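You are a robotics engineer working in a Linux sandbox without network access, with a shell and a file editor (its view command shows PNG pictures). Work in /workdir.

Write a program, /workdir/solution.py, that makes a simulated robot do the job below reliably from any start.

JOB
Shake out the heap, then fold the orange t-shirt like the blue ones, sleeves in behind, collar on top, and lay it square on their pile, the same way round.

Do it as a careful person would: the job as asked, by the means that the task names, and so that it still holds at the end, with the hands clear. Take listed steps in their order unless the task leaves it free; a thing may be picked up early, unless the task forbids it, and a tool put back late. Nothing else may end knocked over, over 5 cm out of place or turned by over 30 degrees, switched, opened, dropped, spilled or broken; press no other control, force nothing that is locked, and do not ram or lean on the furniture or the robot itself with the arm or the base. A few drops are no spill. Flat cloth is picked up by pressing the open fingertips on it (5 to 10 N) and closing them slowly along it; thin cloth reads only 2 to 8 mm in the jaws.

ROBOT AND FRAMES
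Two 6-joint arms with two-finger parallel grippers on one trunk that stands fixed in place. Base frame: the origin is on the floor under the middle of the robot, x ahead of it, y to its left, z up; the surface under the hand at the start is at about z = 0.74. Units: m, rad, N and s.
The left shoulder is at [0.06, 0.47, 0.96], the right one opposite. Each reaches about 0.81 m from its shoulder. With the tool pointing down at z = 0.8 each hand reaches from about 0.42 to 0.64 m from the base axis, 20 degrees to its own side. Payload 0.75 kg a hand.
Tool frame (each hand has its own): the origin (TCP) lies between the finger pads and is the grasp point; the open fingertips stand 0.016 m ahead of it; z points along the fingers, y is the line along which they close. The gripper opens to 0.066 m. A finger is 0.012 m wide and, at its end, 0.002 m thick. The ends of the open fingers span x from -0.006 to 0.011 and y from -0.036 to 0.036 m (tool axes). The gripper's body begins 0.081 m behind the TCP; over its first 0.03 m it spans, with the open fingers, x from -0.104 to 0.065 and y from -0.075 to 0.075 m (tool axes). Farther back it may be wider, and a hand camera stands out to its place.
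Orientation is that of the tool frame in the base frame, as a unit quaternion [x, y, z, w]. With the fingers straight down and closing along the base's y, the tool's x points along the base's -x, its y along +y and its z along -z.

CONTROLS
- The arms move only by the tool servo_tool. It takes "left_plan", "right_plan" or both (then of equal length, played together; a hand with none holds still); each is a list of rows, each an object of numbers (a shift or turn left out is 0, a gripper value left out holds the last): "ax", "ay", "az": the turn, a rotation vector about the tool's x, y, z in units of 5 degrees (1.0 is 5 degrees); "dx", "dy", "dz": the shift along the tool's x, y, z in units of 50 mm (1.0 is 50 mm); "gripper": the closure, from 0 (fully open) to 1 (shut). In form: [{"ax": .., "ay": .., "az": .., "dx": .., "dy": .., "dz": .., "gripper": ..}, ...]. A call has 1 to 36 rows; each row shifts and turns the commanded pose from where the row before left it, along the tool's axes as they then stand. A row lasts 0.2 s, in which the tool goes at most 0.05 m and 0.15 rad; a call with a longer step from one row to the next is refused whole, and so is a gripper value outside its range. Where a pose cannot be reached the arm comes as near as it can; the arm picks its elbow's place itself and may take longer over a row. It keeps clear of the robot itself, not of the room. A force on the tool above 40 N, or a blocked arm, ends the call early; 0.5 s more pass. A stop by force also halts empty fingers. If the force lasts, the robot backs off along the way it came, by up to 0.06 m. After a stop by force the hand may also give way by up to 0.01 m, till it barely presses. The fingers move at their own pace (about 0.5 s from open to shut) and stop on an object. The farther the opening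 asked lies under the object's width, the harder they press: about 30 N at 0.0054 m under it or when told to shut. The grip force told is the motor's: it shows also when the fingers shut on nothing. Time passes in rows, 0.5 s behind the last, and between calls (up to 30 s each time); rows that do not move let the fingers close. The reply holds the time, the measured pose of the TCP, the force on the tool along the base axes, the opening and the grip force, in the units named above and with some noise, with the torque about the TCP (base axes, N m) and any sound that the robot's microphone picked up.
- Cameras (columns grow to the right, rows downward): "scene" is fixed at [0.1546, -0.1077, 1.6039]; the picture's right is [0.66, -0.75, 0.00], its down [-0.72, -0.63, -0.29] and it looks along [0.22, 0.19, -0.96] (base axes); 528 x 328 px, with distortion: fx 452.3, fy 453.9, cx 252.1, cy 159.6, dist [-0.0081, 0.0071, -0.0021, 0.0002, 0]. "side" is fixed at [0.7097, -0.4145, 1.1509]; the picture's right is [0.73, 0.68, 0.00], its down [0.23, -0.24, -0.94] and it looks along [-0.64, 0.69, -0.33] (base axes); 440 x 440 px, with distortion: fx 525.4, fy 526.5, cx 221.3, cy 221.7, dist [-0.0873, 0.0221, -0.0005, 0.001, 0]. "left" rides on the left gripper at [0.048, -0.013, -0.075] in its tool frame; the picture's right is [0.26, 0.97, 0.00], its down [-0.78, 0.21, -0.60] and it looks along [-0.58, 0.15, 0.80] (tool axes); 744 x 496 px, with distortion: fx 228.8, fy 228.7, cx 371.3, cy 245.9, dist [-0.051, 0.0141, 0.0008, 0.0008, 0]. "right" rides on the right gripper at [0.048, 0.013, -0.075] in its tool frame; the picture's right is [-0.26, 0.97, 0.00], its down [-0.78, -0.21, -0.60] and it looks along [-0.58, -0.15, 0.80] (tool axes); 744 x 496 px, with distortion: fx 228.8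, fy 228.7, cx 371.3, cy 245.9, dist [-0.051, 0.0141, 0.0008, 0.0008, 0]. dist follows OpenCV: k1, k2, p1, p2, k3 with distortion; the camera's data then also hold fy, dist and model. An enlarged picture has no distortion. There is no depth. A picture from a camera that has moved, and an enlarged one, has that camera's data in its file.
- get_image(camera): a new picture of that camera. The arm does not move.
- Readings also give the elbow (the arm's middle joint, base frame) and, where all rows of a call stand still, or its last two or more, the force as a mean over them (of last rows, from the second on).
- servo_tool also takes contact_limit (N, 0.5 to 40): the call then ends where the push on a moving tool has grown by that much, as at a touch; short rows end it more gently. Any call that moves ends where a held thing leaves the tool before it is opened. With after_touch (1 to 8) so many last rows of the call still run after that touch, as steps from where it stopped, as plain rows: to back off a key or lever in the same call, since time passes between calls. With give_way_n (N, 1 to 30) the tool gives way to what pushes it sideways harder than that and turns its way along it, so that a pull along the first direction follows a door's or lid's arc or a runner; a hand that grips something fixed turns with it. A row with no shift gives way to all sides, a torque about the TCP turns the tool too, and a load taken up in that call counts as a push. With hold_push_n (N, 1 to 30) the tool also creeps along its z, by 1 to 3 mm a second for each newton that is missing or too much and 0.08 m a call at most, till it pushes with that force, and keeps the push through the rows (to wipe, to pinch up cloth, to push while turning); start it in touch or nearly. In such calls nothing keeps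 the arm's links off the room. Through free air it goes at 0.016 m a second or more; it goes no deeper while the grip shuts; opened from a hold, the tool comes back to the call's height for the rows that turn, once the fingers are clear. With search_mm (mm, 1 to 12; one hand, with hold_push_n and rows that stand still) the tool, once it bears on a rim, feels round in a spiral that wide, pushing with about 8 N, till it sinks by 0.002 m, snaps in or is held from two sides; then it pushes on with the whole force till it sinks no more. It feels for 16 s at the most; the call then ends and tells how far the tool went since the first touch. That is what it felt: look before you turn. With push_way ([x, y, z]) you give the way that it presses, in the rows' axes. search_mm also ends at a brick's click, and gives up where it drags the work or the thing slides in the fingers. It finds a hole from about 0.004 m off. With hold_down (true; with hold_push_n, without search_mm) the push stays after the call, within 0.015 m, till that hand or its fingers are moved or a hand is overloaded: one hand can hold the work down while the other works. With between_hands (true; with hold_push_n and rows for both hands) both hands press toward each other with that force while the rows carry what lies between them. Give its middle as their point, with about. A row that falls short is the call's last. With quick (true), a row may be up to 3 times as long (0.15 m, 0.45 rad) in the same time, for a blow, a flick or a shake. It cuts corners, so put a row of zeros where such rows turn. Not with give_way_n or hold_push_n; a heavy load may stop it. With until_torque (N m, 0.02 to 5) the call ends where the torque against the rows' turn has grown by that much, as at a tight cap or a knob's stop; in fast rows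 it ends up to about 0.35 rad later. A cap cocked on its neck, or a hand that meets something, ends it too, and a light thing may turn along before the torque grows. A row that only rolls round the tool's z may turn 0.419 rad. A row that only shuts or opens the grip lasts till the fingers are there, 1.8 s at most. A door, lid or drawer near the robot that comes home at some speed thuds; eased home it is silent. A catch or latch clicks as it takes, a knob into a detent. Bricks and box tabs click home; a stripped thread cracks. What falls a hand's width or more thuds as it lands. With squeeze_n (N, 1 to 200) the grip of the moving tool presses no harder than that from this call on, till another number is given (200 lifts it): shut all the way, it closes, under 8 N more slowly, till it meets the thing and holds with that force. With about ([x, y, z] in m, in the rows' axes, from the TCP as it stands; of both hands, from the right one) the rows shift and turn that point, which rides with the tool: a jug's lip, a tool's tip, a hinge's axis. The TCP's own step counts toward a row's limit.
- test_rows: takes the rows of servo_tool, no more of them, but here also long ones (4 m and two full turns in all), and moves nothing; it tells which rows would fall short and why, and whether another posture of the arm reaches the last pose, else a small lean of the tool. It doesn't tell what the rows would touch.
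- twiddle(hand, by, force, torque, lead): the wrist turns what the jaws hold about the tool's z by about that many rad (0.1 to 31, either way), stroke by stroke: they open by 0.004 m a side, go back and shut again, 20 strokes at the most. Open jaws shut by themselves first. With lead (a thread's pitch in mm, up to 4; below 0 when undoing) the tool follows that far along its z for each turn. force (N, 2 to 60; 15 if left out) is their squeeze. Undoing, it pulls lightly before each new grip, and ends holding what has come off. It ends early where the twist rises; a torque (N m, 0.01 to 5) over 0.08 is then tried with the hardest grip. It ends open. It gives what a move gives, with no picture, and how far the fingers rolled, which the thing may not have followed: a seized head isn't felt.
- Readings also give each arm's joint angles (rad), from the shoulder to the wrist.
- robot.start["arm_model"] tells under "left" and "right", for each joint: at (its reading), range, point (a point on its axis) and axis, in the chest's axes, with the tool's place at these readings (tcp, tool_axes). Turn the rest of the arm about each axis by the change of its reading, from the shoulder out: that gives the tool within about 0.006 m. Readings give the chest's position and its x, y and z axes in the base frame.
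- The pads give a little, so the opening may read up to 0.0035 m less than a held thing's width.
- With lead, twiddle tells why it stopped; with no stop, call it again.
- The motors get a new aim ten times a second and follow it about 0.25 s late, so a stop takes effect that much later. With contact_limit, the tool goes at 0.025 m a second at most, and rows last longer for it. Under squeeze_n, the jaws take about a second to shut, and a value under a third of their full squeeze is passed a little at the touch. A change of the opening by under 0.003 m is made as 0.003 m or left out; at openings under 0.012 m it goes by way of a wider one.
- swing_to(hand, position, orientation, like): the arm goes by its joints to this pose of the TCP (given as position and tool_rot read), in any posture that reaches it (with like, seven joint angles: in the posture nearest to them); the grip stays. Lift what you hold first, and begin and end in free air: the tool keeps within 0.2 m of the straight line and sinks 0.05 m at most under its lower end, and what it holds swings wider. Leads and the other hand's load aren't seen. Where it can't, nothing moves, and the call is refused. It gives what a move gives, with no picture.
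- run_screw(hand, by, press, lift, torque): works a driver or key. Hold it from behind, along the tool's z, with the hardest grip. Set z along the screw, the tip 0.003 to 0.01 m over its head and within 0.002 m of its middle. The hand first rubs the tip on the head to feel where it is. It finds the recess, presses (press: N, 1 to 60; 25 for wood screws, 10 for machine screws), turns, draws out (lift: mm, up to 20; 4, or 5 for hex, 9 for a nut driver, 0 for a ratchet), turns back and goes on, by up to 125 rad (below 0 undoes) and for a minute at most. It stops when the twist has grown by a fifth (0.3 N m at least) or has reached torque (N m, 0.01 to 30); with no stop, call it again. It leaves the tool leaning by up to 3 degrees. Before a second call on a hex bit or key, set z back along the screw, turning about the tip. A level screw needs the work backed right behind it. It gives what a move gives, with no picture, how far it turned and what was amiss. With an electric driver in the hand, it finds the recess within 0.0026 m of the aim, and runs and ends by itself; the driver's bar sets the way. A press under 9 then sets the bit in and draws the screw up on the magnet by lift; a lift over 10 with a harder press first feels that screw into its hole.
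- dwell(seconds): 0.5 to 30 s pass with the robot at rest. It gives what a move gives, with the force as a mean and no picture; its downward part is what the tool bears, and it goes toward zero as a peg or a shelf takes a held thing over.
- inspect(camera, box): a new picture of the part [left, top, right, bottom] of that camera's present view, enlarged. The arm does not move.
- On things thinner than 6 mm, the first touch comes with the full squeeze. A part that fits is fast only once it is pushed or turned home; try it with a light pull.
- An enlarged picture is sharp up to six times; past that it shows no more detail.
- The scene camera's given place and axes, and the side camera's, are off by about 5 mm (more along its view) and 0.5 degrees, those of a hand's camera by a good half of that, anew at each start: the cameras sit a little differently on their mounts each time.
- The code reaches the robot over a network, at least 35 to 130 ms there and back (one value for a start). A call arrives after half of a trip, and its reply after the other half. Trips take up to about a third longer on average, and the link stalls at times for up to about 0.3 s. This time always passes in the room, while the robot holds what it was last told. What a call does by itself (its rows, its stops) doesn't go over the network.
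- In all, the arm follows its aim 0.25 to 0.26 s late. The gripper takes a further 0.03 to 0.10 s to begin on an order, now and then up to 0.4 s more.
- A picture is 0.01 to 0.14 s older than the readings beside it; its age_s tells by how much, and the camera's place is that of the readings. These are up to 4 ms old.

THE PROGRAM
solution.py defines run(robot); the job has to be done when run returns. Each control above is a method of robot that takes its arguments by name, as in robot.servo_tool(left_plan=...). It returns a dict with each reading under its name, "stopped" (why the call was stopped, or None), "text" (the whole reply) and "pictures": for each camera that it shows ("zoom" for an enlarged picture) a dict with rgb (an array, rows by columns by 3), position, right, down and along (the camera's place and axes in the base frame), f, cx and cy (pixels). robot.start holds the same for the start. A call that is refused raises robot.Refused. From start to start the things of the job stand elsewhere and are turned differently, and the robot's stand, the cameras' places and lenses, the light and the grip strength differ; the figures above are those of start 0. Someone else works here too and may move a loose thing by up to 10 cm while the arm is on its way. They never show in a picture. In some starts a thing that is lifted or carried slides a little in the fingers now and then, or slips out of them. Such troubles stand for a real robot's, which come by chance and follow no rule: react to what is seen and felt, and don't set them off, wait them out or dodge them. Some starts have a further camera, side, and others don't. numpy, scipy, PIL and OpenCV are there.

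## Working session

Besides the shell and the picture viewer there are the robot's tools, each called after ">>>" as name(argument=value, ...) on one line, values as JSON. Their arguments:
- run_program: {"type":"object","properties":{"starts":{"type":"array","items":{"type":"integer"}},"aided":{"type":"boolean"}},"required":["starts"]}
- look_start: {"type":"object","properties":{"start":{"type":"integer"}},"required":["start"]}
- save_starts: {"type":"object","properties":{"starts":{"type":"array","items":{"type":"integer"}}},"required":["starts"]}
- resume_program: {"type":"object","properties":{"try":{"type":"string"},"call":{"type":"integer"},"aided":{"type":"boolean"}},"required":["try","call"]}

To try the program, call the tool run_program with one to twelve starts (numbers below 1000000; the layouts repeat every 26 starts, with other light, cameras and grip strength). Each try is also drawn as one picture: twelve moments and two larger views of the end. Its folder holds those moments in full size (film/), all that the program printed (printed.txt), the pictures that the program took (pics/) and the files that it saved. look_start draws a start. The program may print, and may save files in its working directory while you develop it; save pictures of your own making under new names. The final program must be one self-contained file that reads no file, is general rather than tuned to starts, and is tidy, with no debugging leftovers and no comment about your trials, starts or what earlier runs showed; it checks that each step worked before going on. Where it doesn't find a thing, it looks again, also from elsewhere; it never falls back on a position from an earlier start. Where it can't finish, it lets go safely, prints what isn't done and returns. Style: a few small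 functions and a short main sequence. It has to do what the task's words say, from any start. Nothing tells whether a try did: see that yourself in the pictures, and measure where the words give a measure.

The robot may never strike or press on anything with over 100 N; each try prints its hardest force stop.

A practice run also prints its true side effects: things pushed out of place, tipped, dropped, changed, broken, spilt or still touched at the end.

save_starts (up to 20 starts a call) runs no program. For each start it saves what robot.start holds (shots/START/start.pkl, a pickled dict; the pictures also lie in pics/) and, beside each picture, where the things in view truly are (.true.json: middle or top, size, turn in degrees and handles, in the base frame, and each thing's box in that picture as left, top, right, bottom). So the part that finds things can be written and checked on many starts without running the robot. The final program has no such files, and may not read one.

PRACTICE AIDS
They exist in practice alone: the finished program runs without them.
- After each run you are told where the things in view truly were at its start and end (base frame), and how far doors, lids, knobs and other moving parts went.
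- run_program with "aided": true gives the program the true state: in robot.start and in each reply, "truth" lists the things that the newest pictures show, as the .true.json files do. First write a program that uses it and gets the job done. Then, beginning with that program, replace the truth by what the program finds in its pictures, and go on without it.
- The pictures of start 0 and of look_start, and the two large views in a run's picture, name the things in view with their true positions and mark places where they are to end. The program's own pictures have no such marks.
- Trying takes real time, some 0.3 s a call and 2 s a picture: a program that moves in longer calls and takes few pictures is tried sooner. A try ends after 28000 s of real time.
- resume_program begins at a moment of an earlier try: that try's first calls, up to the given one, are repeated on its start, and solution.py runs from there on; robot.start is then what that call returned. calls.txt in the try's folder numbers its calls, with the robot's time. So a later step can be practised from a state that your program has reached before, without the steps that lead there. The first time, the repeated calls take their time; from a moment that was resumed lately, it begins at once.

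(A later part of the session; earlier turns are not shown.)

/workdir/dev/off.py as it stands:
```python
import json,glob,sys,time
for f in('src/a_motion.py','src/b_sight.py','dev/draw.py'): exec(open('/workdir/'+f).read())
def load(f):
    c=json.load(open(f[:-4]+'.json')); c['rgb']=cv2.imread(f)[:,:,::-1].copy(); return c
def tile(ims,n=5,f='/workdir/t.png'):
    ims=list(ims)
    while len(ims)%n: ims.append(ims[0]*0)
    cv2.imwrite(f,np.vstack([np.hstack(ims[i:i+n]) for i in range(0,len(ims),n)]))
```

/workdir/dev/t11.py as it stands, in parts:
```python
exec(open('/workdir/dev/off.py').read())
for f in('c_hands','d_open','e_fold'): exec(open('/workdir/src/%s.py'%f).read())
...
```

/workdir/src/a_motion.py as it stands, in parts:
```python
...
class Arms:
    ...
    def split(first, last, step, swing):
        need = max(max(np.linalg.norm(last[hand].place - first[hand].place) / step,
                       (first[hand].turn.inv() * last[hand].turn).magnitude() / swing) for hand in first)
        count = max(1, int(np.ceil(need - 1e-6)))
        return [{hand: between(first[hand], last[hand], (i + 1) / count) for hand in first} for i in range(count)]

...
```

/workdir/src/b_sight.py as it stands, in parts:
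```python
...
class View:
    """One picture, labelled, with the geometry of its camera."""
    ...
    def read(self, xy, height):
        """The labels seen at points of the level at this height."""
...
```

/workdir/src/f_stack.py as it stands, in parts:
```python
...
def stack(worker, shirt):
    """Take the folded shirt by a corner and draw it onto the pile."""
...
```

View /workdir/runs/071_start127/film.png

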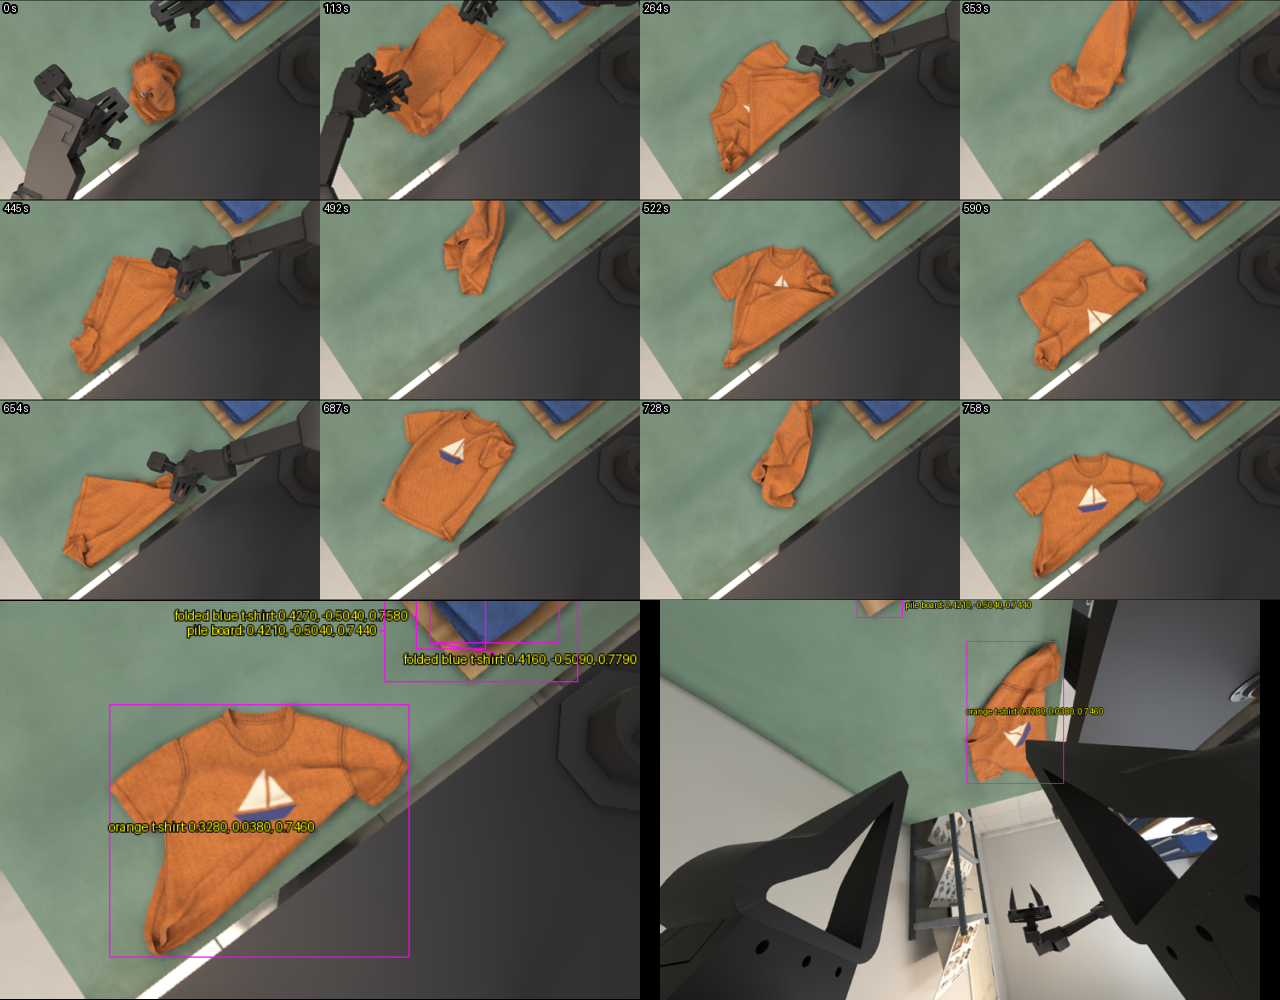

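```bash
cd /workdir && cat > /tmp/e.py <<'E'
import cv2,numpy as np,glob
ims=[]
for s in range(128,137):
    f=sorted(glob.glob(f'/workdir/runs/071_start{s}/pics/*right.png'))[-1]
    im=cv2.imread(f); im=im[0:330,150:600].copy()
    cv2.putText(im,f'{s} {f.split("/")[-1][:3]}',(2,14),0,.5,(0,255,255)); ims.append(im)
cv2.imwrite('/workdir/t.png',np.vstack([np.hstack(ims[i:i+3]) for i in (0,3,6)]))
E
python /tmp/e.py; cat src/f_stack.py | head -260
```

```text
# ---------------------------------------------------------------- stacking

DIAGONAL = unit([0.53, -0.85])               # the way in which a shirt drawn by its corner keeps square
SIGHT = np.array([-0.025, -0.035, 0.342])    # a point that the right hand's camera sees past the fingers (tool axes)
BITE = 0.018                                 # how far inside its edge the folded shirt is pinched
NUDGES = 4


def look_down_on(worker, xy, lean=0.0):
    """The right hand's view of a point, with its fingers leaned to the left by this angle, and its wrist's axes."""
    for more in np.radians(range(0, 50, 3)):
        turn = leaning(at(xy) - shoulder("right"), more) * leaning(Y, lean) * down(0)
        place = at(xy, 0.02) - turn.apply(SIGHT)
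        if room("right", place, turn) > 0.01:
            break
    worker.move({"right": Aim(place, turn, 0.0)}, step=0.09, quick=True)
    worker.move({"right": Aim()})
    return worker.view("right"), wrist_axes("right", worker.arms.pose("right"))


def true_look(worker, xy):
    """The right hand's view of a point, corrected for the wrist's errors."""
    view, axes = look_down_on(worker, xy)
    return view.turned(worker.wrist_errors @ axes)


def near_corner(view, pile):
    """Where a view shows the pile's right side and near end to meet."""
    across, along = pile.local(GRID[biggest(morph(view.read(GRID, 0.035) == BLUE, cv2.MORPH_OPEN, 3))]).T
    side = across[np.abs(along + pile.length / 2 - 0.045) < 0.012]
    end = along[np.abs(across - pile.width / 2 + 0.05) < 0.02]
    if not len(side) or not len(end):
        raise Trouble("the pile is not where it was seen")
    return pile.point([side.max(), end.min()])


def board_ends(view, pile):
    """The least and the greatest of the pile's coordinates at which a view shows the board under it."""
    wood = pile.local(GRID[morph(view.read(GRID, 0.006) == WOOD, cv2.MORPH_OPEN, 3)])
    wood = wood[(np.abs(wood) < [0.155, 0.175]).all(1)]
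    return np.array([wood.min(0, initial=1), wood.max(0, initial=-1)])


def follow_pile(view, pile):
    """Shift the pile's outline by as much as its board has surely moved."""
    most, least = board_ends(view, pile) - pile.board
    say('board',most.round(3),least.round(3)) #dev
    pile.origin = pile.point(np.clip(0, least, most))


def pile_in(view):
    """The outline of the folded shirts, its length running toward their collars, and their near corner."""
    pile = Box(GRID[biggest(view.read(GRID, 0.03) == BLUE)], 0)
    pile.board = board_ends(view, pile)
    top(view,pile,0.04); say('PILE',box(pile)) #dev
    return pile, near_corner(view, pile)


def find_pile(worker):
    """The outline of the folded shirts, and how far off it the fingertips find them."""
    scene = worker.view("scene")
    for xy in ((0.47, -0.48), (0.62, -0.25), (0.45, -0.7)):
        blue = biggest(Chart([look_down_on(worker, xy)[0], scene], 0.03).labels == BLUE)
        if blue.sum() * CELL ** 2 > 0.02:
            break
    else:
        raise Trouble("the pile is not in sight")
    middle = GRID[blue].mean(0)
    views, axes = zip(*[look_down_on(worker, middle, lean) for lean in (0, -0.44, 0.44)])
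    worker.wrist_errors = wrist_errors(views, axes)
    rough, corner = pile_in(views[0].turned(worker.wrist_errors @ axes[0]))
    worker.move({"right": tips_at(corner + rough.way([0.013, 0.035]), PILE + 0.05, down(rough.angle))}, step=0.09, quick=True)
    worker.move({"right": Aim()})
    close_by = near_corner(worker.view("right"), rough)
    worker.rise(["right"], 0.1)
    pile, corner = pile_in(true_look(worker, rough.origin))
    say('drift',(close_by - corner).round(3),np.degrees(worker.wrist_errors).round(1)) #dev
    if np.linalg.norm(close_by - corner) > 0.035 or np.linalg.norm(pile.origin - rough.origin) > 0.015:
        raise Trouble("the pile is not where it was seen")
    return pile, close_by - corner


def bulge(chart, packet):
    """How far anything sticks out of the folded shirt's sides."""
    across, along = packet.local(GRID[chart.cloth]).T
    rows = [across[np.abs(along - row) < CELL] for row in np.linspace(-0.4, 0.4, 33) * packet.length]
    sides = np.array([[-row.min(initial=0), row.max(initial=0)] for row in rows])
    say('bulge',(sides.max(0) - np.median(sides, axis=0)).round(3)) #dev
    return (sides - np.median(sides, axis=0)).max()


def neat(chart, packet, pile, slack):
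    """Whether the folded shirt is a full rectangle of the pile's size, with its front on top."""
    misfit = max(abs(packet.width - pile.width), abs(packet.length - pile.length))
    return misfit < slack and bulge(chart, packet) < 0.6 * slack and packet.fill > 0.78 and chart.shows_print()


def find_packet(worker, xy, angle):
    """The outline of the folded shirt near this point, which has to be of the pile's size, and its near right corner."""
    chart = Chart([true_look(worker, xy)], 0.018)
    packet = Box(GRID[chart.cloth], angle)
    snap('packet',packet); truth(packet); say('packet',box(packet)) #dev
    expect(neat(chart, packet, worker.pile, 0.03), "the shirt is not folded neatly")
    return packet, chart.tip(packet.way([1, -1]))


def bring_near(worker, packet):
    """Slide the folded shirt to beyond the pile's far left corner, as far ahead as the arm reaches."""
    pile, spot = worker.pile, np.array([0.0, -0.02])
    places = [pile.point([-0.125 - packet.width / 2, ahead]) for ahead in np.arange(0.30, 0.0, -0.01)]
    place = next((xy for xy in places if np.linalg.norm(xy + pile.way(spot) - shoulder("right")[:2]) < 0.715), places[-1])
    goal = Frame(place, pile.angle - 0.8 * max(0, heading(pile.origin - place) - heading(pile.way(DIAGONAL))))
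    worker.slide(packet, goal, {"right": spot})
    say('goal',pile.local(goal.origin).round(3),np.degrees(goal.angle-pile.angle).round(1)) #dev
    return goal


def take_corner(worker, packet, corner):
    """Pinch all layers of the folded shirt's corner; gives the held point in the shirt's frame."""
    out = packet.way(unit([1, -1]))
    worker.pinch({"right": Grasp(corner, out, leaning(-out, 0.2) * down(heading(out) + np.pi / 2))}, inset=BITE, grip=0.25)
    say('held',packet.local(corner - BITE * out).round(3),packet.local(worker.arms.tips("right")[:2]).round(3)) #dev
    return packet.local(corner - BITE * out)


def set_down(worker, end, out):
    """Lower the held edge onto the pile at this point, let go of it and leave outward."""
    end, turn = end - worker.lag("right")[:2], worker.arms.aim["right"].turn
    worker.move({"right": tips_at(end, PILE + 0.016, turn)}, step=0.02)
    worker.check(["right"])
    worker.move({"right": Aim(grip=0.5)})
    worker.move(*[{"right": tips_at(end + way * out, PILE + height, turn)} for way, height in ((0.02, 0.03), (0.03, 0.1))], step=0.025)


def draw_over(worker, packet, end):
    """Draw the held corner to this point, so that the shirt goes along its diagonal up over the pile's corner."""
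    pile, way = worker.pile, worker.pile.way(DIAGONAL)
    first, aside = (end - worker.arms.tips("right")[:2]) @ np.array([way, leftward(way)]).T
    yaw = heading(packet.way([1, -1])) - np.clip(packet.angle - pile.angle + 0.8 * aside / first, -0.3, 0.3)
    turn = leaning(-toward(yaw), 0.35) * down(yaw + np.pi / 2)

    def leg(before, height):
        swerve = aside * max(0, before - 0.15) / (first - 0.15)
        return {"right": tips_at(end - before * way - swerve * leftward(way), PILE + height, turn)}
    say('first %.3f aside %.3f askew %.1f yaw %.1f'%(first,aside,np.degrees(packet.angle-pile.angle),np.degrees(yaw-heading(packet.way([1,-1]))))) #dev
    worker.rise(["right"], 0.04)
    worker.move(leg(first - 0.04, 0.06), leg(0.25, 0.08), leg(0.15, 0.075), leg(0.04, 0.04), step=0.025)
    set_down(worker, end, way)


def stack(worker, shirt):
    """Take the folded shirt by a corner and draw it onto the pile."""
    middle = Box(GRID[worker.survey().cloth], shirt.angle).origin
    worker.pile, drift = find_pile(worker)
    goal = bring_near(worker, find_packet(worker, middle, shirt.angle)[0])
    packet, corner = find_packet(worker, goal.origin, goal.angle)
    held = take_corner(worker, packet, corner)
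    try:
        draw_over(worker, packet, worker.pile.point(held + [0.0, 0.003]) + drift)
    except Trouble as trouble:
        raise Untidy(trouble) from None


def pulls(chart, packet, pile):
    """Points of the shirt's edge that can be drawn outward to their places on the pile.

    Each comes with the turn that this gives the shirt, the way out of the shirt there and the way to its place.
    """
    half = np.array([packet.width, packet.length]) / 2
    for out in np.array([[1, 0], [0, 1], [-1, 0], [0, -1]]):
        for aside in np.linspace(-1, 1, 5):
            spot = chart.edge(packet.point(half * out + aside * (half - 0.04) * leftward(out)), packet.way(out))
            held = packet.local(spot) - BITE * out
            pull = pile.point(held) - packet.point(held)
            on_pile = (np.abs(pile.local(packet.point(held))) < [pile.width / 2 - 0.012, pile.length / 2 - 0.012]).all()
            if on_pile and unit(pull) @ unit(packet.way(held)) > 0.25 and unit(pull) @ packet.way(out) > 0.35:
                yield leftward(packet.way(held)) @ pull / (held @ held + half @ half / 3), spot, packet.way(out), pull


def nudge(worker, yaw, spot, out, pull):
    """Pinch the edge of the shirt that lies on the pile and draw it a little way."""
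    worker.pinch({"right": grasp_at("right", spot, out)._replace(level=PILE)}, inset=BITE, grip=0.25, depth=0.003)
    start, turn = worker.arms.tips("right")[:2], worker.arms.aim["right"].turn
    worker.move({"right": tips_at(start, PILE + 0.025, turn)},
                {"right": tips_at(start + 0.7 * pull, PILE + 0.03, yawing(yaw) * turn)}, step=0.015)
    set_down(worker, start + pull, out)


def square_up(worker, _):
    """Look at the shirt on the pile and draw at its edges till they lie on the pile's."""
    pile = worker.pile
    for left in reversed(range(NUDGES + 1)):
        view = true_look(worker, pile.origin)
        follow_pile(view, pile)
        chart = Chart([view], PILE + 0.015)
        packet = Box(GRID[chart.cloth], pile.angle)
        askew, shift = packet.angle - pile.angle, np.linalg.norm(packet.origin - pile.origin)
        ends = np.percentile(pile.local(GRID[chart.cloth]), [0.5, 99.5], axis=0)
        off = np.abs(ends - np.outer([-0.5, 0.5], [pile.width - 0.006, pile.length - 0.006])).max()
        say('END',box(packet),'off',pile.local(packet.origin).round(3),'turn %.1f'%np.degrees(askew),'edges %.3f'%off); top(view,pile,PILE+0.015,'end'); truth(pile) #dev
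        expect(shift < 0.09 and neat(chart, packet, pile, 0.045), "the shirt has not got onto the pile")
        choices = sorted(pulls(chart, packet, pile), key=lambda choice: abs(askew + choice[0]))
        if not left or not choices or shift + 0.12 * abs(askew) < 0.021 and off < 0.019:
            break
        say('nudge yaw %.1f'%np.degrees(choices[0][0]),packet.local(choices[0][1]).round(3),(pile.local(pile.origin+choices[0][3])).round(3)) #dev
        nudge(worker, *choices[0])
    bare = morph(chart.labels == BLUE, cv2.MORPH_OPEN, 3) & (chart.distance < 0.1)
    say('bare',chart.distance[bare].max(initial=0).round(3)) #dev
    expect(off < 0.023 and abs(askew) < 0.13 and neat(chart, packet, pile, 0.025) and chart.distance[bare].max(initial=0) < 0.035,
           "the shirt does not lie square on the pile")


def clear_pile(worker, _):
    """Lift the shirt off the pile again if it lies on it."""
    if worker.pile is None:
        return
    worker.retire()
    chart = Chart([true_look(worker, worker.pile.origin)], PILE + 0.01)
    over = (np.abs(worker.pile.local(GRID)) < [worker.pile.width / 2 - 0.03, worker.pile.length / 2 - 0.03]).all(-1)
    depth = np.where(over, -chart.distance, -1)
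    if depth.max() > 0.015:
        middle, out = GRID[np.unravel_index(depth.argmax(), depth.shape)], -worker.pile.along
        spot = chart.edge(middle, out, 0.2)
        worker.pinch({"right": grasp_at("right", middle, out)._replace(spot=spot, level=PILE + 0.003)}, np.linalg.norm(spot - middle))
        bring_over(worker, "right")
```

View /workdir/t.png

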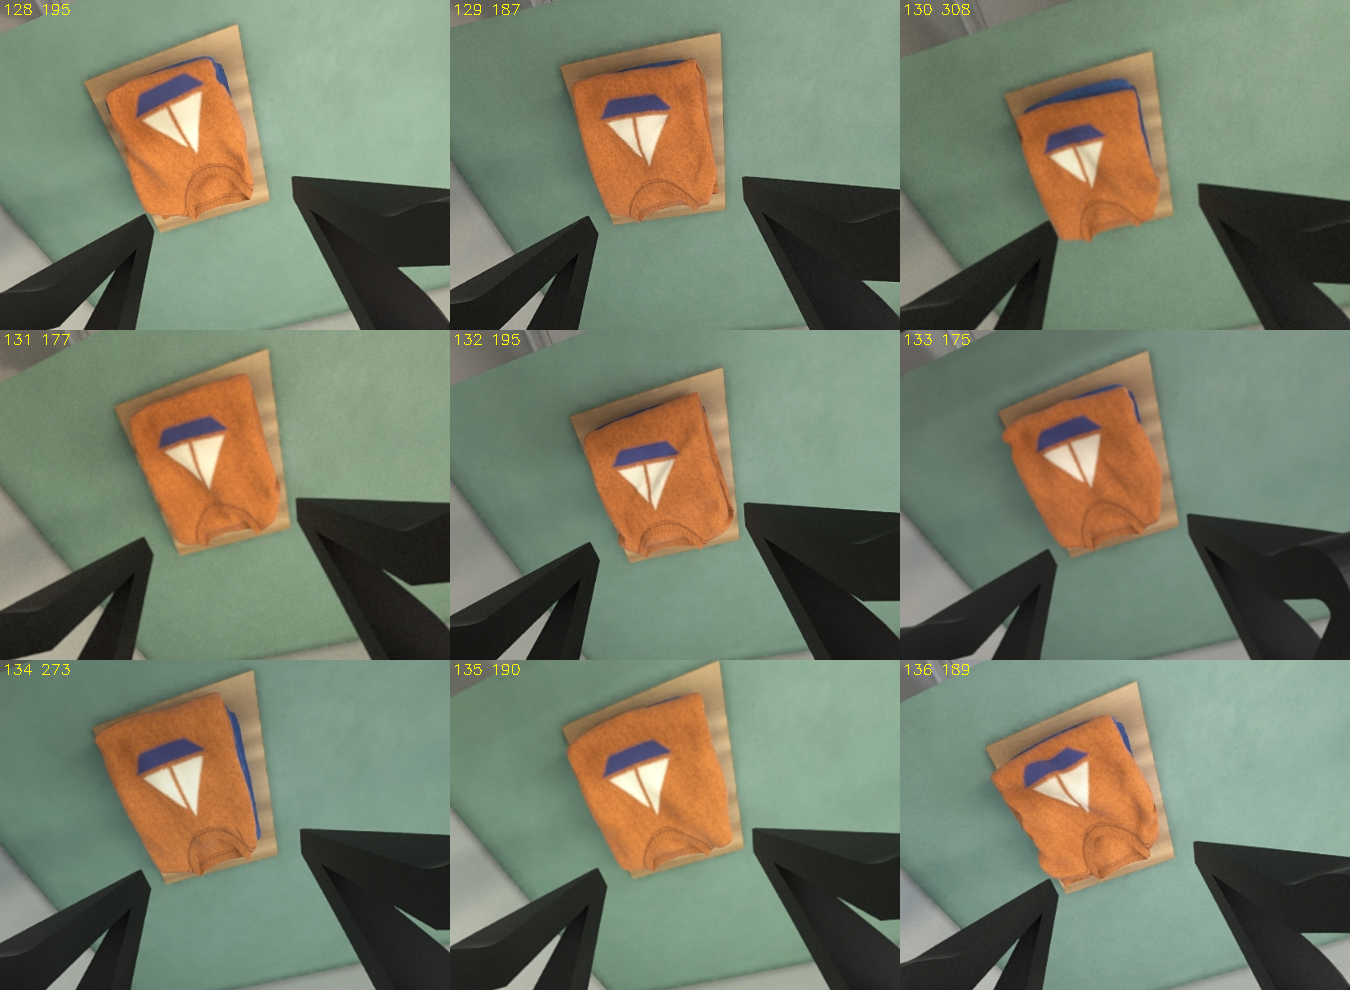

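```bash
cd /workdir && cat > /tmp/m.py <<'E'
exec(open('/workdir/dev/off.py').read())
tiles=[]
for s in range(128,137):
    f=sorted(glob.glob(f'/workdir/runs/071_start{s}/pics/*right.png'))[-1]
    im=cv2.imread(f)
    hsv=cv2.cvtColor(im,cv2.COLOR_BGR2HSV)
    m=((hsv[...,0]<16)&(hsv[...,1]>130)&(hsv[...,2]>90)).astype(np.uint8)
    n,l,st,c=cv2.connectedComponentsWithStats(m); k=1+st[1:,4].argmax(); cx,cy=c[k].astype(int)
    crop=cv2.copyMakeBorder(im,120,120,120,120,0)[cy:cy+240,cx:cx+240]
    crop=cv2.resize(crop,(450,450),interpolation=cv2.INTER_CUBIC); cv2.putText(crop,str(s),(2,14),0,.5,(0,255,255)); tiles.append(crop)
tile(tiles,3)
E
python /tmp/m.py; grep -n "class View" -A45 src/b_sight.py | head -90; cat src/z_main.py
```

```text
81:class View:
82-    """One picture, labelled, with the geometry of its camera."""
83-
84-    def __init__(self, picture):
85-        self.labels = colours(picture["rgb"])
86-        self.place = np.array(picture["position"])
87-        self.axes = np.array([picture["right"], picture["down"], picture["along"]])
88-        self.lens = np.array([[picture["f"], 0, picture["cx"]],
89-                              [0, picture.get("fy", picture["f"]), picture["cy"]], [0, 0, 1]])
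90-        self.distortion = np.array(picture.get("dist", [0] * 5), float)
91-
92-    def rays(self, mask, most=400):
93-        """Directions of up to so many of a mask's pixels."""
94-        pixels = np.argwhere(mask)[:, ::-1].astype(float)
95-        if not len(pixels):
96-            return np.zeros((0, 3))
97-        pixels = pixels[::1 + len(pixels) // most, None]
98-        seen = cv2.undistortPoints(pixels, self.lens, self.distortion)[:, 0]
99-        rays = np.c_[seen, np.ones(len(seen))] @ self.axes
100-        return rays[rays[:, 2] < -0.3 * np.linalg.norm(rays, axis=1)]
101-
102-    def land(self, rays, height):
103-        """Where rays meet the level at this height over the table."""
104-        return (self.place + rays * ((TABLE + height - self.place[2]) / rays[:, 2:]))[:, :2]
105-
106-    def read(self, xy, height):
107-        """The labels seen at points of the level at this height."""
108-        seen = (np.concatenate([xy, np.full(xy.shape[:-1] + (1,), TABLE + height)], -1) - self.place) @ self.axes.T
109-        slant = seen[..., :2] / np.maximum(seen[..., 2:], 1e-3)
110-        square = np.minimum((slant ** 2).sum(-1, keepdims=True), 9)
111-        k1, k2 = self.distortion[:2]
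112-        pixels = (slant * (1 + k1 * square + k2 * square ** 2) * self.lens.diagonal()[:2] + self.lens[:2, 2])
113-        pixels = np.clip(pixels, -9, 9999).astype("f4")
114-        return cv2.remap(self.labels, pixels[..., 0], pixels[..., 1], cv2.INTER_NEAREST)
115-
116-    def turned(self, turn):
117-        """The same picture from a camera turned by this rotation vector."""
118-        view = copy.copy(self)
119-        view.axes = Rotation.from_rotvec(turn).apply(self.axes)
120-        return view
121-
122-
123-class Chart:
124-    """The table from above, pieced together from views; earlier views count first."""
125-
126-    def __init__(self, views, height=0.004):


# ---------------------------------------------------------------- the job

STEPS = ((clear_pile, "taking the shirt off the pile again"), (shake_out, "shaking the shirt out"),
         (lay_flat, "spreading it and folding its first side in"), (fold_far_side, "folding its second side in"),
         (turn_strip, "turning it"), (fold_across, "folding it in half"),
         (stack, "laying it on the pile"), (square_up, "squaring it with the pile"))
ROUNDS, TRIES = 8, 5


def let_go_safely(worker):
    """Put down what the hands hold and take them clear."""
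    for _ in range(TRIES):
        try:
            return worker.release()
        except Trouble as trouble:
            print(f"Letting go: {trouble}.")


def persist(worker, step, shirt):
    """Do a step, and do it again after a miss or a slip."""
    for left in reversed(range(TRIES)):
        say('STEP',step.__name__,CALLS[0],'t=%.0f'%worker.arms.readings['time']) #dev
        try:
            return step(worker, shirt)
        except Trouble as trouble:
            say('TROUBLE',trouble) #dev
            let_go_safely(worker)
            if isinstance(trouble, Untidy) or not left:
                raise


def work_through(worker):
    """Go through the steps once; gives the names of those that are not done."""
    shirt = None
    for index, (step, name) in enumerate(STEPS):
        try:
            shirt = persist(worker, step, shirt)
        except Trouble as trouble:
            print(f"While {name}: {trouble}.")
            return [name for _, name in STEPS[index:]]
    return []


def run(robot):
    worker = Worker(robot)
    chart = worker.survey()
    if not chart.roomy() and not Chart([worker.view("right")]).roomy():
        print("Not done: the table leaves no room to spread the shirt within reach of both hands.")
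        return
    worker.near_edge = chart.near_edge()
    for _ in range(ROUNDS):
        undone = work_through(worker)
        if not undone:
            break
    let_go_safely(worker)
    print("Not done: " + "; ".join(undone) + "." if undone else "The shirt lies folded on the pile.")
```

View /workdir/t.png

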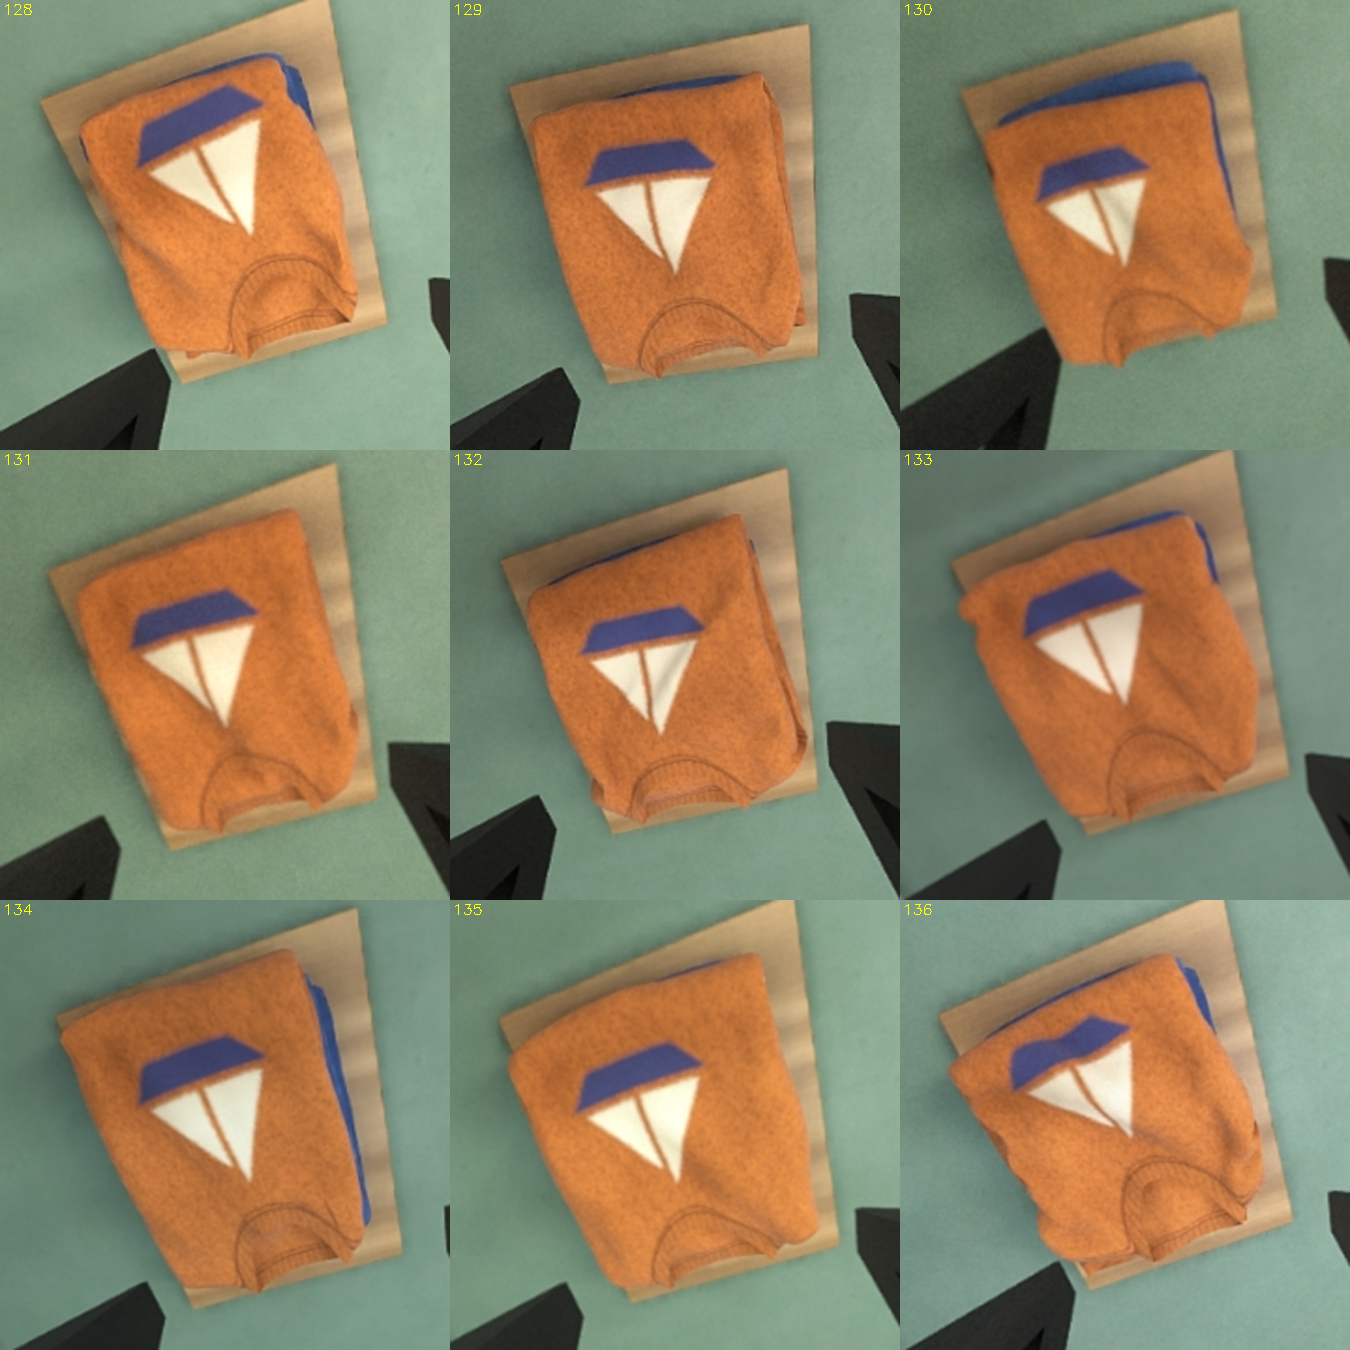

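View /workdir/runs/071_start136/film.png

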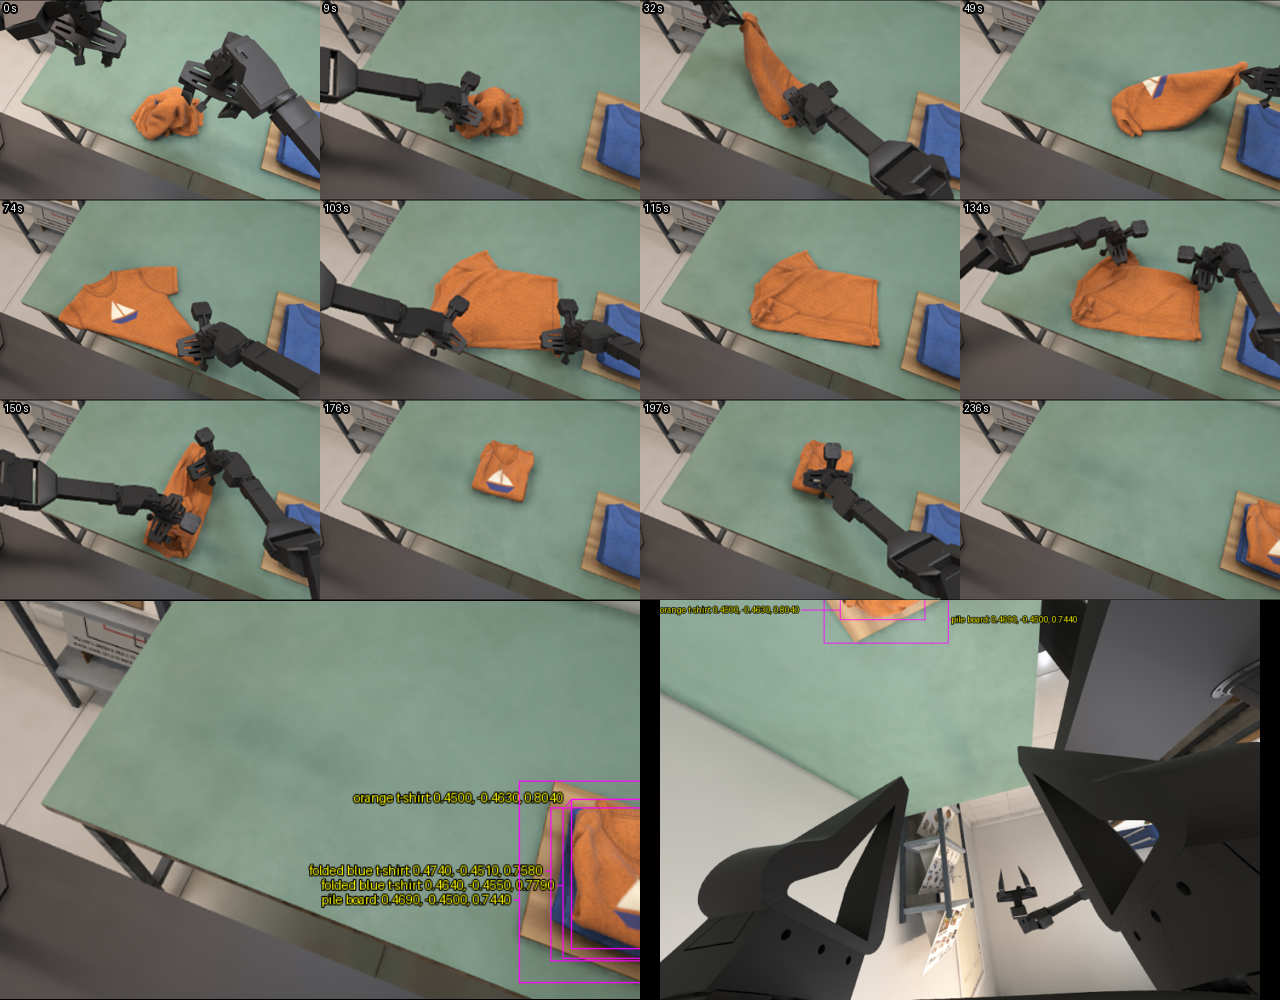

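```bash
cd /workdir && cat src/e_fold.py | grep -v '#dev$'; for s in 128 134 136 131; do ls runs/071_start$s/pics/*scene.png | wc -l; done
```

```text
# ---------------------------------------------------------------- folding

STRIP = 0.164                # width after the sides are folded in; the last fold widens it a little
NEAREST = BEAM + 0.09        # how near the robot the hands draw the strip
HOLD = 0.055                 # from the collar's top to where the hands take the strip


def turn_over(worker, ends, yaws):
    """Carry the held edge in an arc to these points, turning each hand by its yaw."""
    starts = {hand: worker.arms.tips(hand)[:2] for hand in HANDS}
    turns = {hand: worker.arms.aim[hand].turn for hand in HANDS}
    legs = []
    for share in np.linspace(0, 1, 9)[1:]:
        legs.append({})
        for hand in HANDS:
            way = ends[hand] - starts[hand]
            height = 0.45 * np.linalg.norm(way) * np.sin(np.pi * share) + 0.016 * share
            turn = leaning(-way, 0.3 * share) * yawing(yaws[hand] * share) * turns[hand]
            legs[-1][hand] = tips_at(starts[hand] + way * (1 - np.cos(np.pi * share)) / 2, height, turn)
    worker.move(*legs)
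    worker.check(HANDS)


def fold_near_side(worker, shirt, overhang):
    """Turn the flank that the hands hold over onto the back."""
    ends = {hand: shirt.point([held - STRIP, shirt.local(worker.arms.tips(hand)[:2])[1]])
            for hand, held in (("left", 0.114 + overhang), ("right", 0.11))}
    turn_over(worker, ends, {"left": 0, "right": 0})
    worker.brush_off({hand: shirt.across for hand in HANDS})


def near_crease(chart, shirt):
    """The near side's outline as a line, across against along, and how far it strays from that line."""
    across, along = shirt.local(chart.outline).T
    chosen = (across < -0.04) & (along > 0.03) & (along < 0.36)
    if chosen.sum() < 30:
        raise Trouble("the shirt's near side is not in sight")
    line = np.poly1d(np.polyfit(along[chosen], across[chosen], 1))
    return line, np.abs(across - line(along))[chosen].max()


def skew(turn, way):
    """The yaw that would make the jaws close along this way."""
    return (heading(way) - heading(turn.apply(Y)) + np.pi / 2) % np.pi - np.pi / 2


def smooth_out(worker):
    """Press on the far shoulder and the hem and draw the hands apart, which pulls the wrinkles out."""
    shirt = Shirt.find(worker.survey(), SPREAD, range(88, 120, 4))
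    spots = {"left": shirt.point([0.075, 0.355]), "right": shirt.point([0.095, 0.05])}
    worker.sweep({hand: [spots[hand] + SIDE[hand] * way * shirt.along for way in (0, 0.012, 0.024)] for hand in HANDS}, np.zeros(3))
    worker.lift_off(HANDS)


def find_half_done(worker, failure):
    """The chart and place of the shirt, which has to lie flat on its face with its near side folded in straight."""
    chart = worker.survey()
    shirt = Shirt.find(chart, SPREAD, range(88, 120, 4))
    crease, stray = near_crease(chart, shirt)
    fits = [shirt.match(chart, Shirt.parts(*names, side=1), slack)
            for names, slack in ((["hem"], 0.02), (["side"], 0.012), (["shoulder", "sleeve", "cuff"], 0.025))]
    if chart.shows_print() or min(fits) < 0.45 or shirt.sleeve_tucked(chart, 0.2):
        raise failure("the shirt does not lie flat on its face")
    if stray > 0.018 or np.abs(crease([0.03, 0.36]) + STRIP / 2).max() > 0.028:
        raise failure("the near side is not folded straight")
    return chart, shirt


def lay_flat(worker, _):
    """Spread the shirt on its face with its collar to the left, fold its near side in and smooth it."""
    overhang = take_flank(worker)
    fold_near_side(worker, spread(worker, overhang), overhang)
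    smooth_out(worker)
    find_half_done(worker, Trouble)


def fold_far_side(worker, _):
    """Take the other sleeve and hem corner and turn them over onto the back."""
    chart, shirt = find_half_done(worker, Untidy)
    up = shirt.way(unit([2, 1]))
    grasps = {"left": sleeve_grasp(chart, shirt, chart.tip(up, shirt.point([0.22, 0.31])), up),
              "right": grasp_at("right", chart.edge(shirt.point([0.152, 0.018]), shirt.across, 0.04), shirt.across, 50)}
    worker.pinch(grasps)
    crease = near_crease(worker.glance(), shirt)[0]
    ends = {}
    for hand, width in (("left", STRIP + 0.006), ("right", STRIP)):
        across, along = shirt.local(grasps[hand].spot - 0.011 * grasps[hand].out)
        ends[hand] = worker.arms.tips(hand)[:2] + 2 * (crease(along) + width - across) * shirt.across
    turn_over(worker, ends, {hand: 2 * skew(grasps[hand].turn, shirt.across) for hand in HANDS})
    worker.brush_off({hand: -shirt.across for hand in HANDS})
    return shirt


def find_strip(worker, shirt):
    """The chart and outline of the shirt with both sides folded in."""
    chart = worker.survey()
    strip = Box(GRID[chart.cloth], shirt.angle)
    expect(abs(strip.width - STRIP - 0.012) < 0.026 and abs(strip.length - LENGTH - 0.018) < 0.036 and strip.fill > 0.83
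           and not chart.shows_print(), "the sides are not folded in neatly")
    return chart, strip


def turn_strip(worker, shirt):
    """Slide the strip round so that its collar points at the robot."""
    strip = find_strip(worker, shirt)[1]
    goal = Frame([max(0.45, worker.near_edge + 0.22), -0.05], np.pi)
    worker.slide(strip, goal, {"left": [0, 0.12], "right": [0, -0.12]})
    return goal


def seen_tips(view, tips, out):
    """Where a view shows the fingertips that are read at this place and come from this side."""
    ahead, aside = np.mgrid[-40:61, -45:46] / 1000
    spots = tips[:2] + ahead[..., None] * out + aside[..., None] * leftward(out)
    finger = biggest(morph(np.isin(view.read(spots, tips[2] - TABLE), (UNKNOWN, WHITE)), cv2.MORPH_OPEN, 3))
    end = finger & (ahead < ahead[finger].min(initial=1) + 0.008)
    clear = 0.02 < finger.mean() < 0.45 and np.abs(ahead[end]).max() < 0.035 and np.ptp(aside[end]) < 0.032
    return spots[end].mean(0) - 0.004 * out if clear else tips[:2]


def seen_hem(chart, expected):
    """The middle of the strip's hem, as far as the chart shows it, near the frame in which it is expected."""
    across, along = expected.local(chart.outline).T
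    sides = [across[(np.abs(along - 0.025) < 0.015) & (np.abs(across - side) < 0.045)] for side in (-STRIP / 2, STRIP / 2)]
    end = along[(np.abs(across) < 0.04) & (np.abs(along) < 0.04)]
    return expected.point([np.mean([np.median(side) for side in sides]) if min(map(len, sides)) > 4 else 0,
                           np.median(end) if len(end) > 9 else 0])


def ways_to_hem(worker, strip):
    """For each hand, how far across and along the strip it has to go to lay its shoulder on the hem."""
    view, arms = worker.view("scene"), worker.arms
    tips = {hand: strip.local(seen_tips(view, arms.tips(hand), SIDE[hand] * strip.across)) for hand in HANDS}
    expected = strip.point([0, strip.local(np.array([NEAREST, strip.origin[1]]))[1] + HOLD + 0.017 - LENGTH])
    hem = strip.local(seen_hem(Chart([view]), Frame(expected, strip.angle)))
    return {hand: hem - [(tips["left"][0] + tips["right"][0]) / 2, tips[hand][1]] for hand in HANDS}


def fold_across(worker, shirt):
    """Take the strip by both sides at its shoulders and turn the collar's half over onto the hem's."""
    chart, strip = find_strip(worker, shirt)
    grasps = {}
    for hand in HANDS:
        out = SIDE[hand] * strip.across
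        spot = chart.edge(strip.point([SIDE[hand] * strip.width / 2, strip.length / 2 - HOLD]), out)
        grasps[hand] = Grasp(spot, out, from_aside(-out, 8))
    worker.pinch(grasps, inset=0.015, grip=0.25, depth=0.006)
    middle = sum(worker.arms.aim[hand].place[:2] for hand in HANDS) / 2
    width = np.linalg.norm(grasps["left"].spot - grasps["right"].spot) + 0.004
    bases = {hand: middle + width / 2 * grasps[hand].out for hand in HANDS}

    def leg(ahead, height, roll, tilt=70, swing=0.0):
        return {hand: Aim(at(bases[hand] - ahead * strip.along, height),
                          yawing(swing * SIDE[hand]) * from_aside(-grasps[hand].out, tilt) * yawing(-SIDE[hand] * np.radians(roll)))
                for hand in HANDS}
    back = NEAREST - middle[0]
    worker.move(leg(back / 2, 0.06, 5, 45), leg(back, 0.09, 40), leg(back + 0.03, 0.11, 80), leg(back + 0.10, 0.115, 115),
                leg(back + 0.19, 0.11, 135), step=0.03)
    worker.check(HANDS)
    bases = {hand: worker.arms.aim[hand].place[:2] + strip.way(way) for hand, way in ways_to_hem(worker, strip).items()}
    worker.move(leg(-0.05, 0.09, 145, 66, 0.1), leg(-0.01, 0.055, 145, 60, 0.15), leg(0.0, 0.03, 145, 52, 0.15), step=0.03)
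    worker.check(HANDS)
    worker.slip_out({hand: grasp.out for hand, grasp in grasps.items()})
    return Frame(strip.origin, strip.angle - np.pi)
19
33
19
19
```

```bash
cd /workdir && cat > /tmp/s.py <<'E'
exec(open('/workdir/dev/off.py').read())
rows=[]
for s in sys.argv[1].split(','):
    fs=sorted(glob.glob(f'/workdir/runs/071_start{s}/pics/*scene.png'))[eval('slice('+sys.argv[2]+')')]
    for f in fs:
        p=load(f); v=View(p)
        xs=np.arange(0.78,0.12,-0.003); ys=np.arange(0.36,-0.36,-0.003)
        P=np.stack(np.broadcast_arrays(xs[:,None],ys[None,:],np.full((1,1),0.745)),-1)
        q=(P-v.place)@v.axes.T; px=(q[...,:2]/q[...,2:]*v.lens.diagonal()[:2]+v.lens[:2,2]).astype('f4')
        im=cv2.remap(p['rgb'][:,:,::-1].copy(),px[...,0],px[...,1],cv2.INTER_LINEAR)
        cv2.putText(im,s+' '+f.split('/')[-1][:3],(2,12),0,.45,(0,255,255)); rows.append(im)
tile(rows,int(sys.argv[3]))
E
python /tmp/s.py 128,134,136,131 "-7,None" 7
```

```text
(no output)
```

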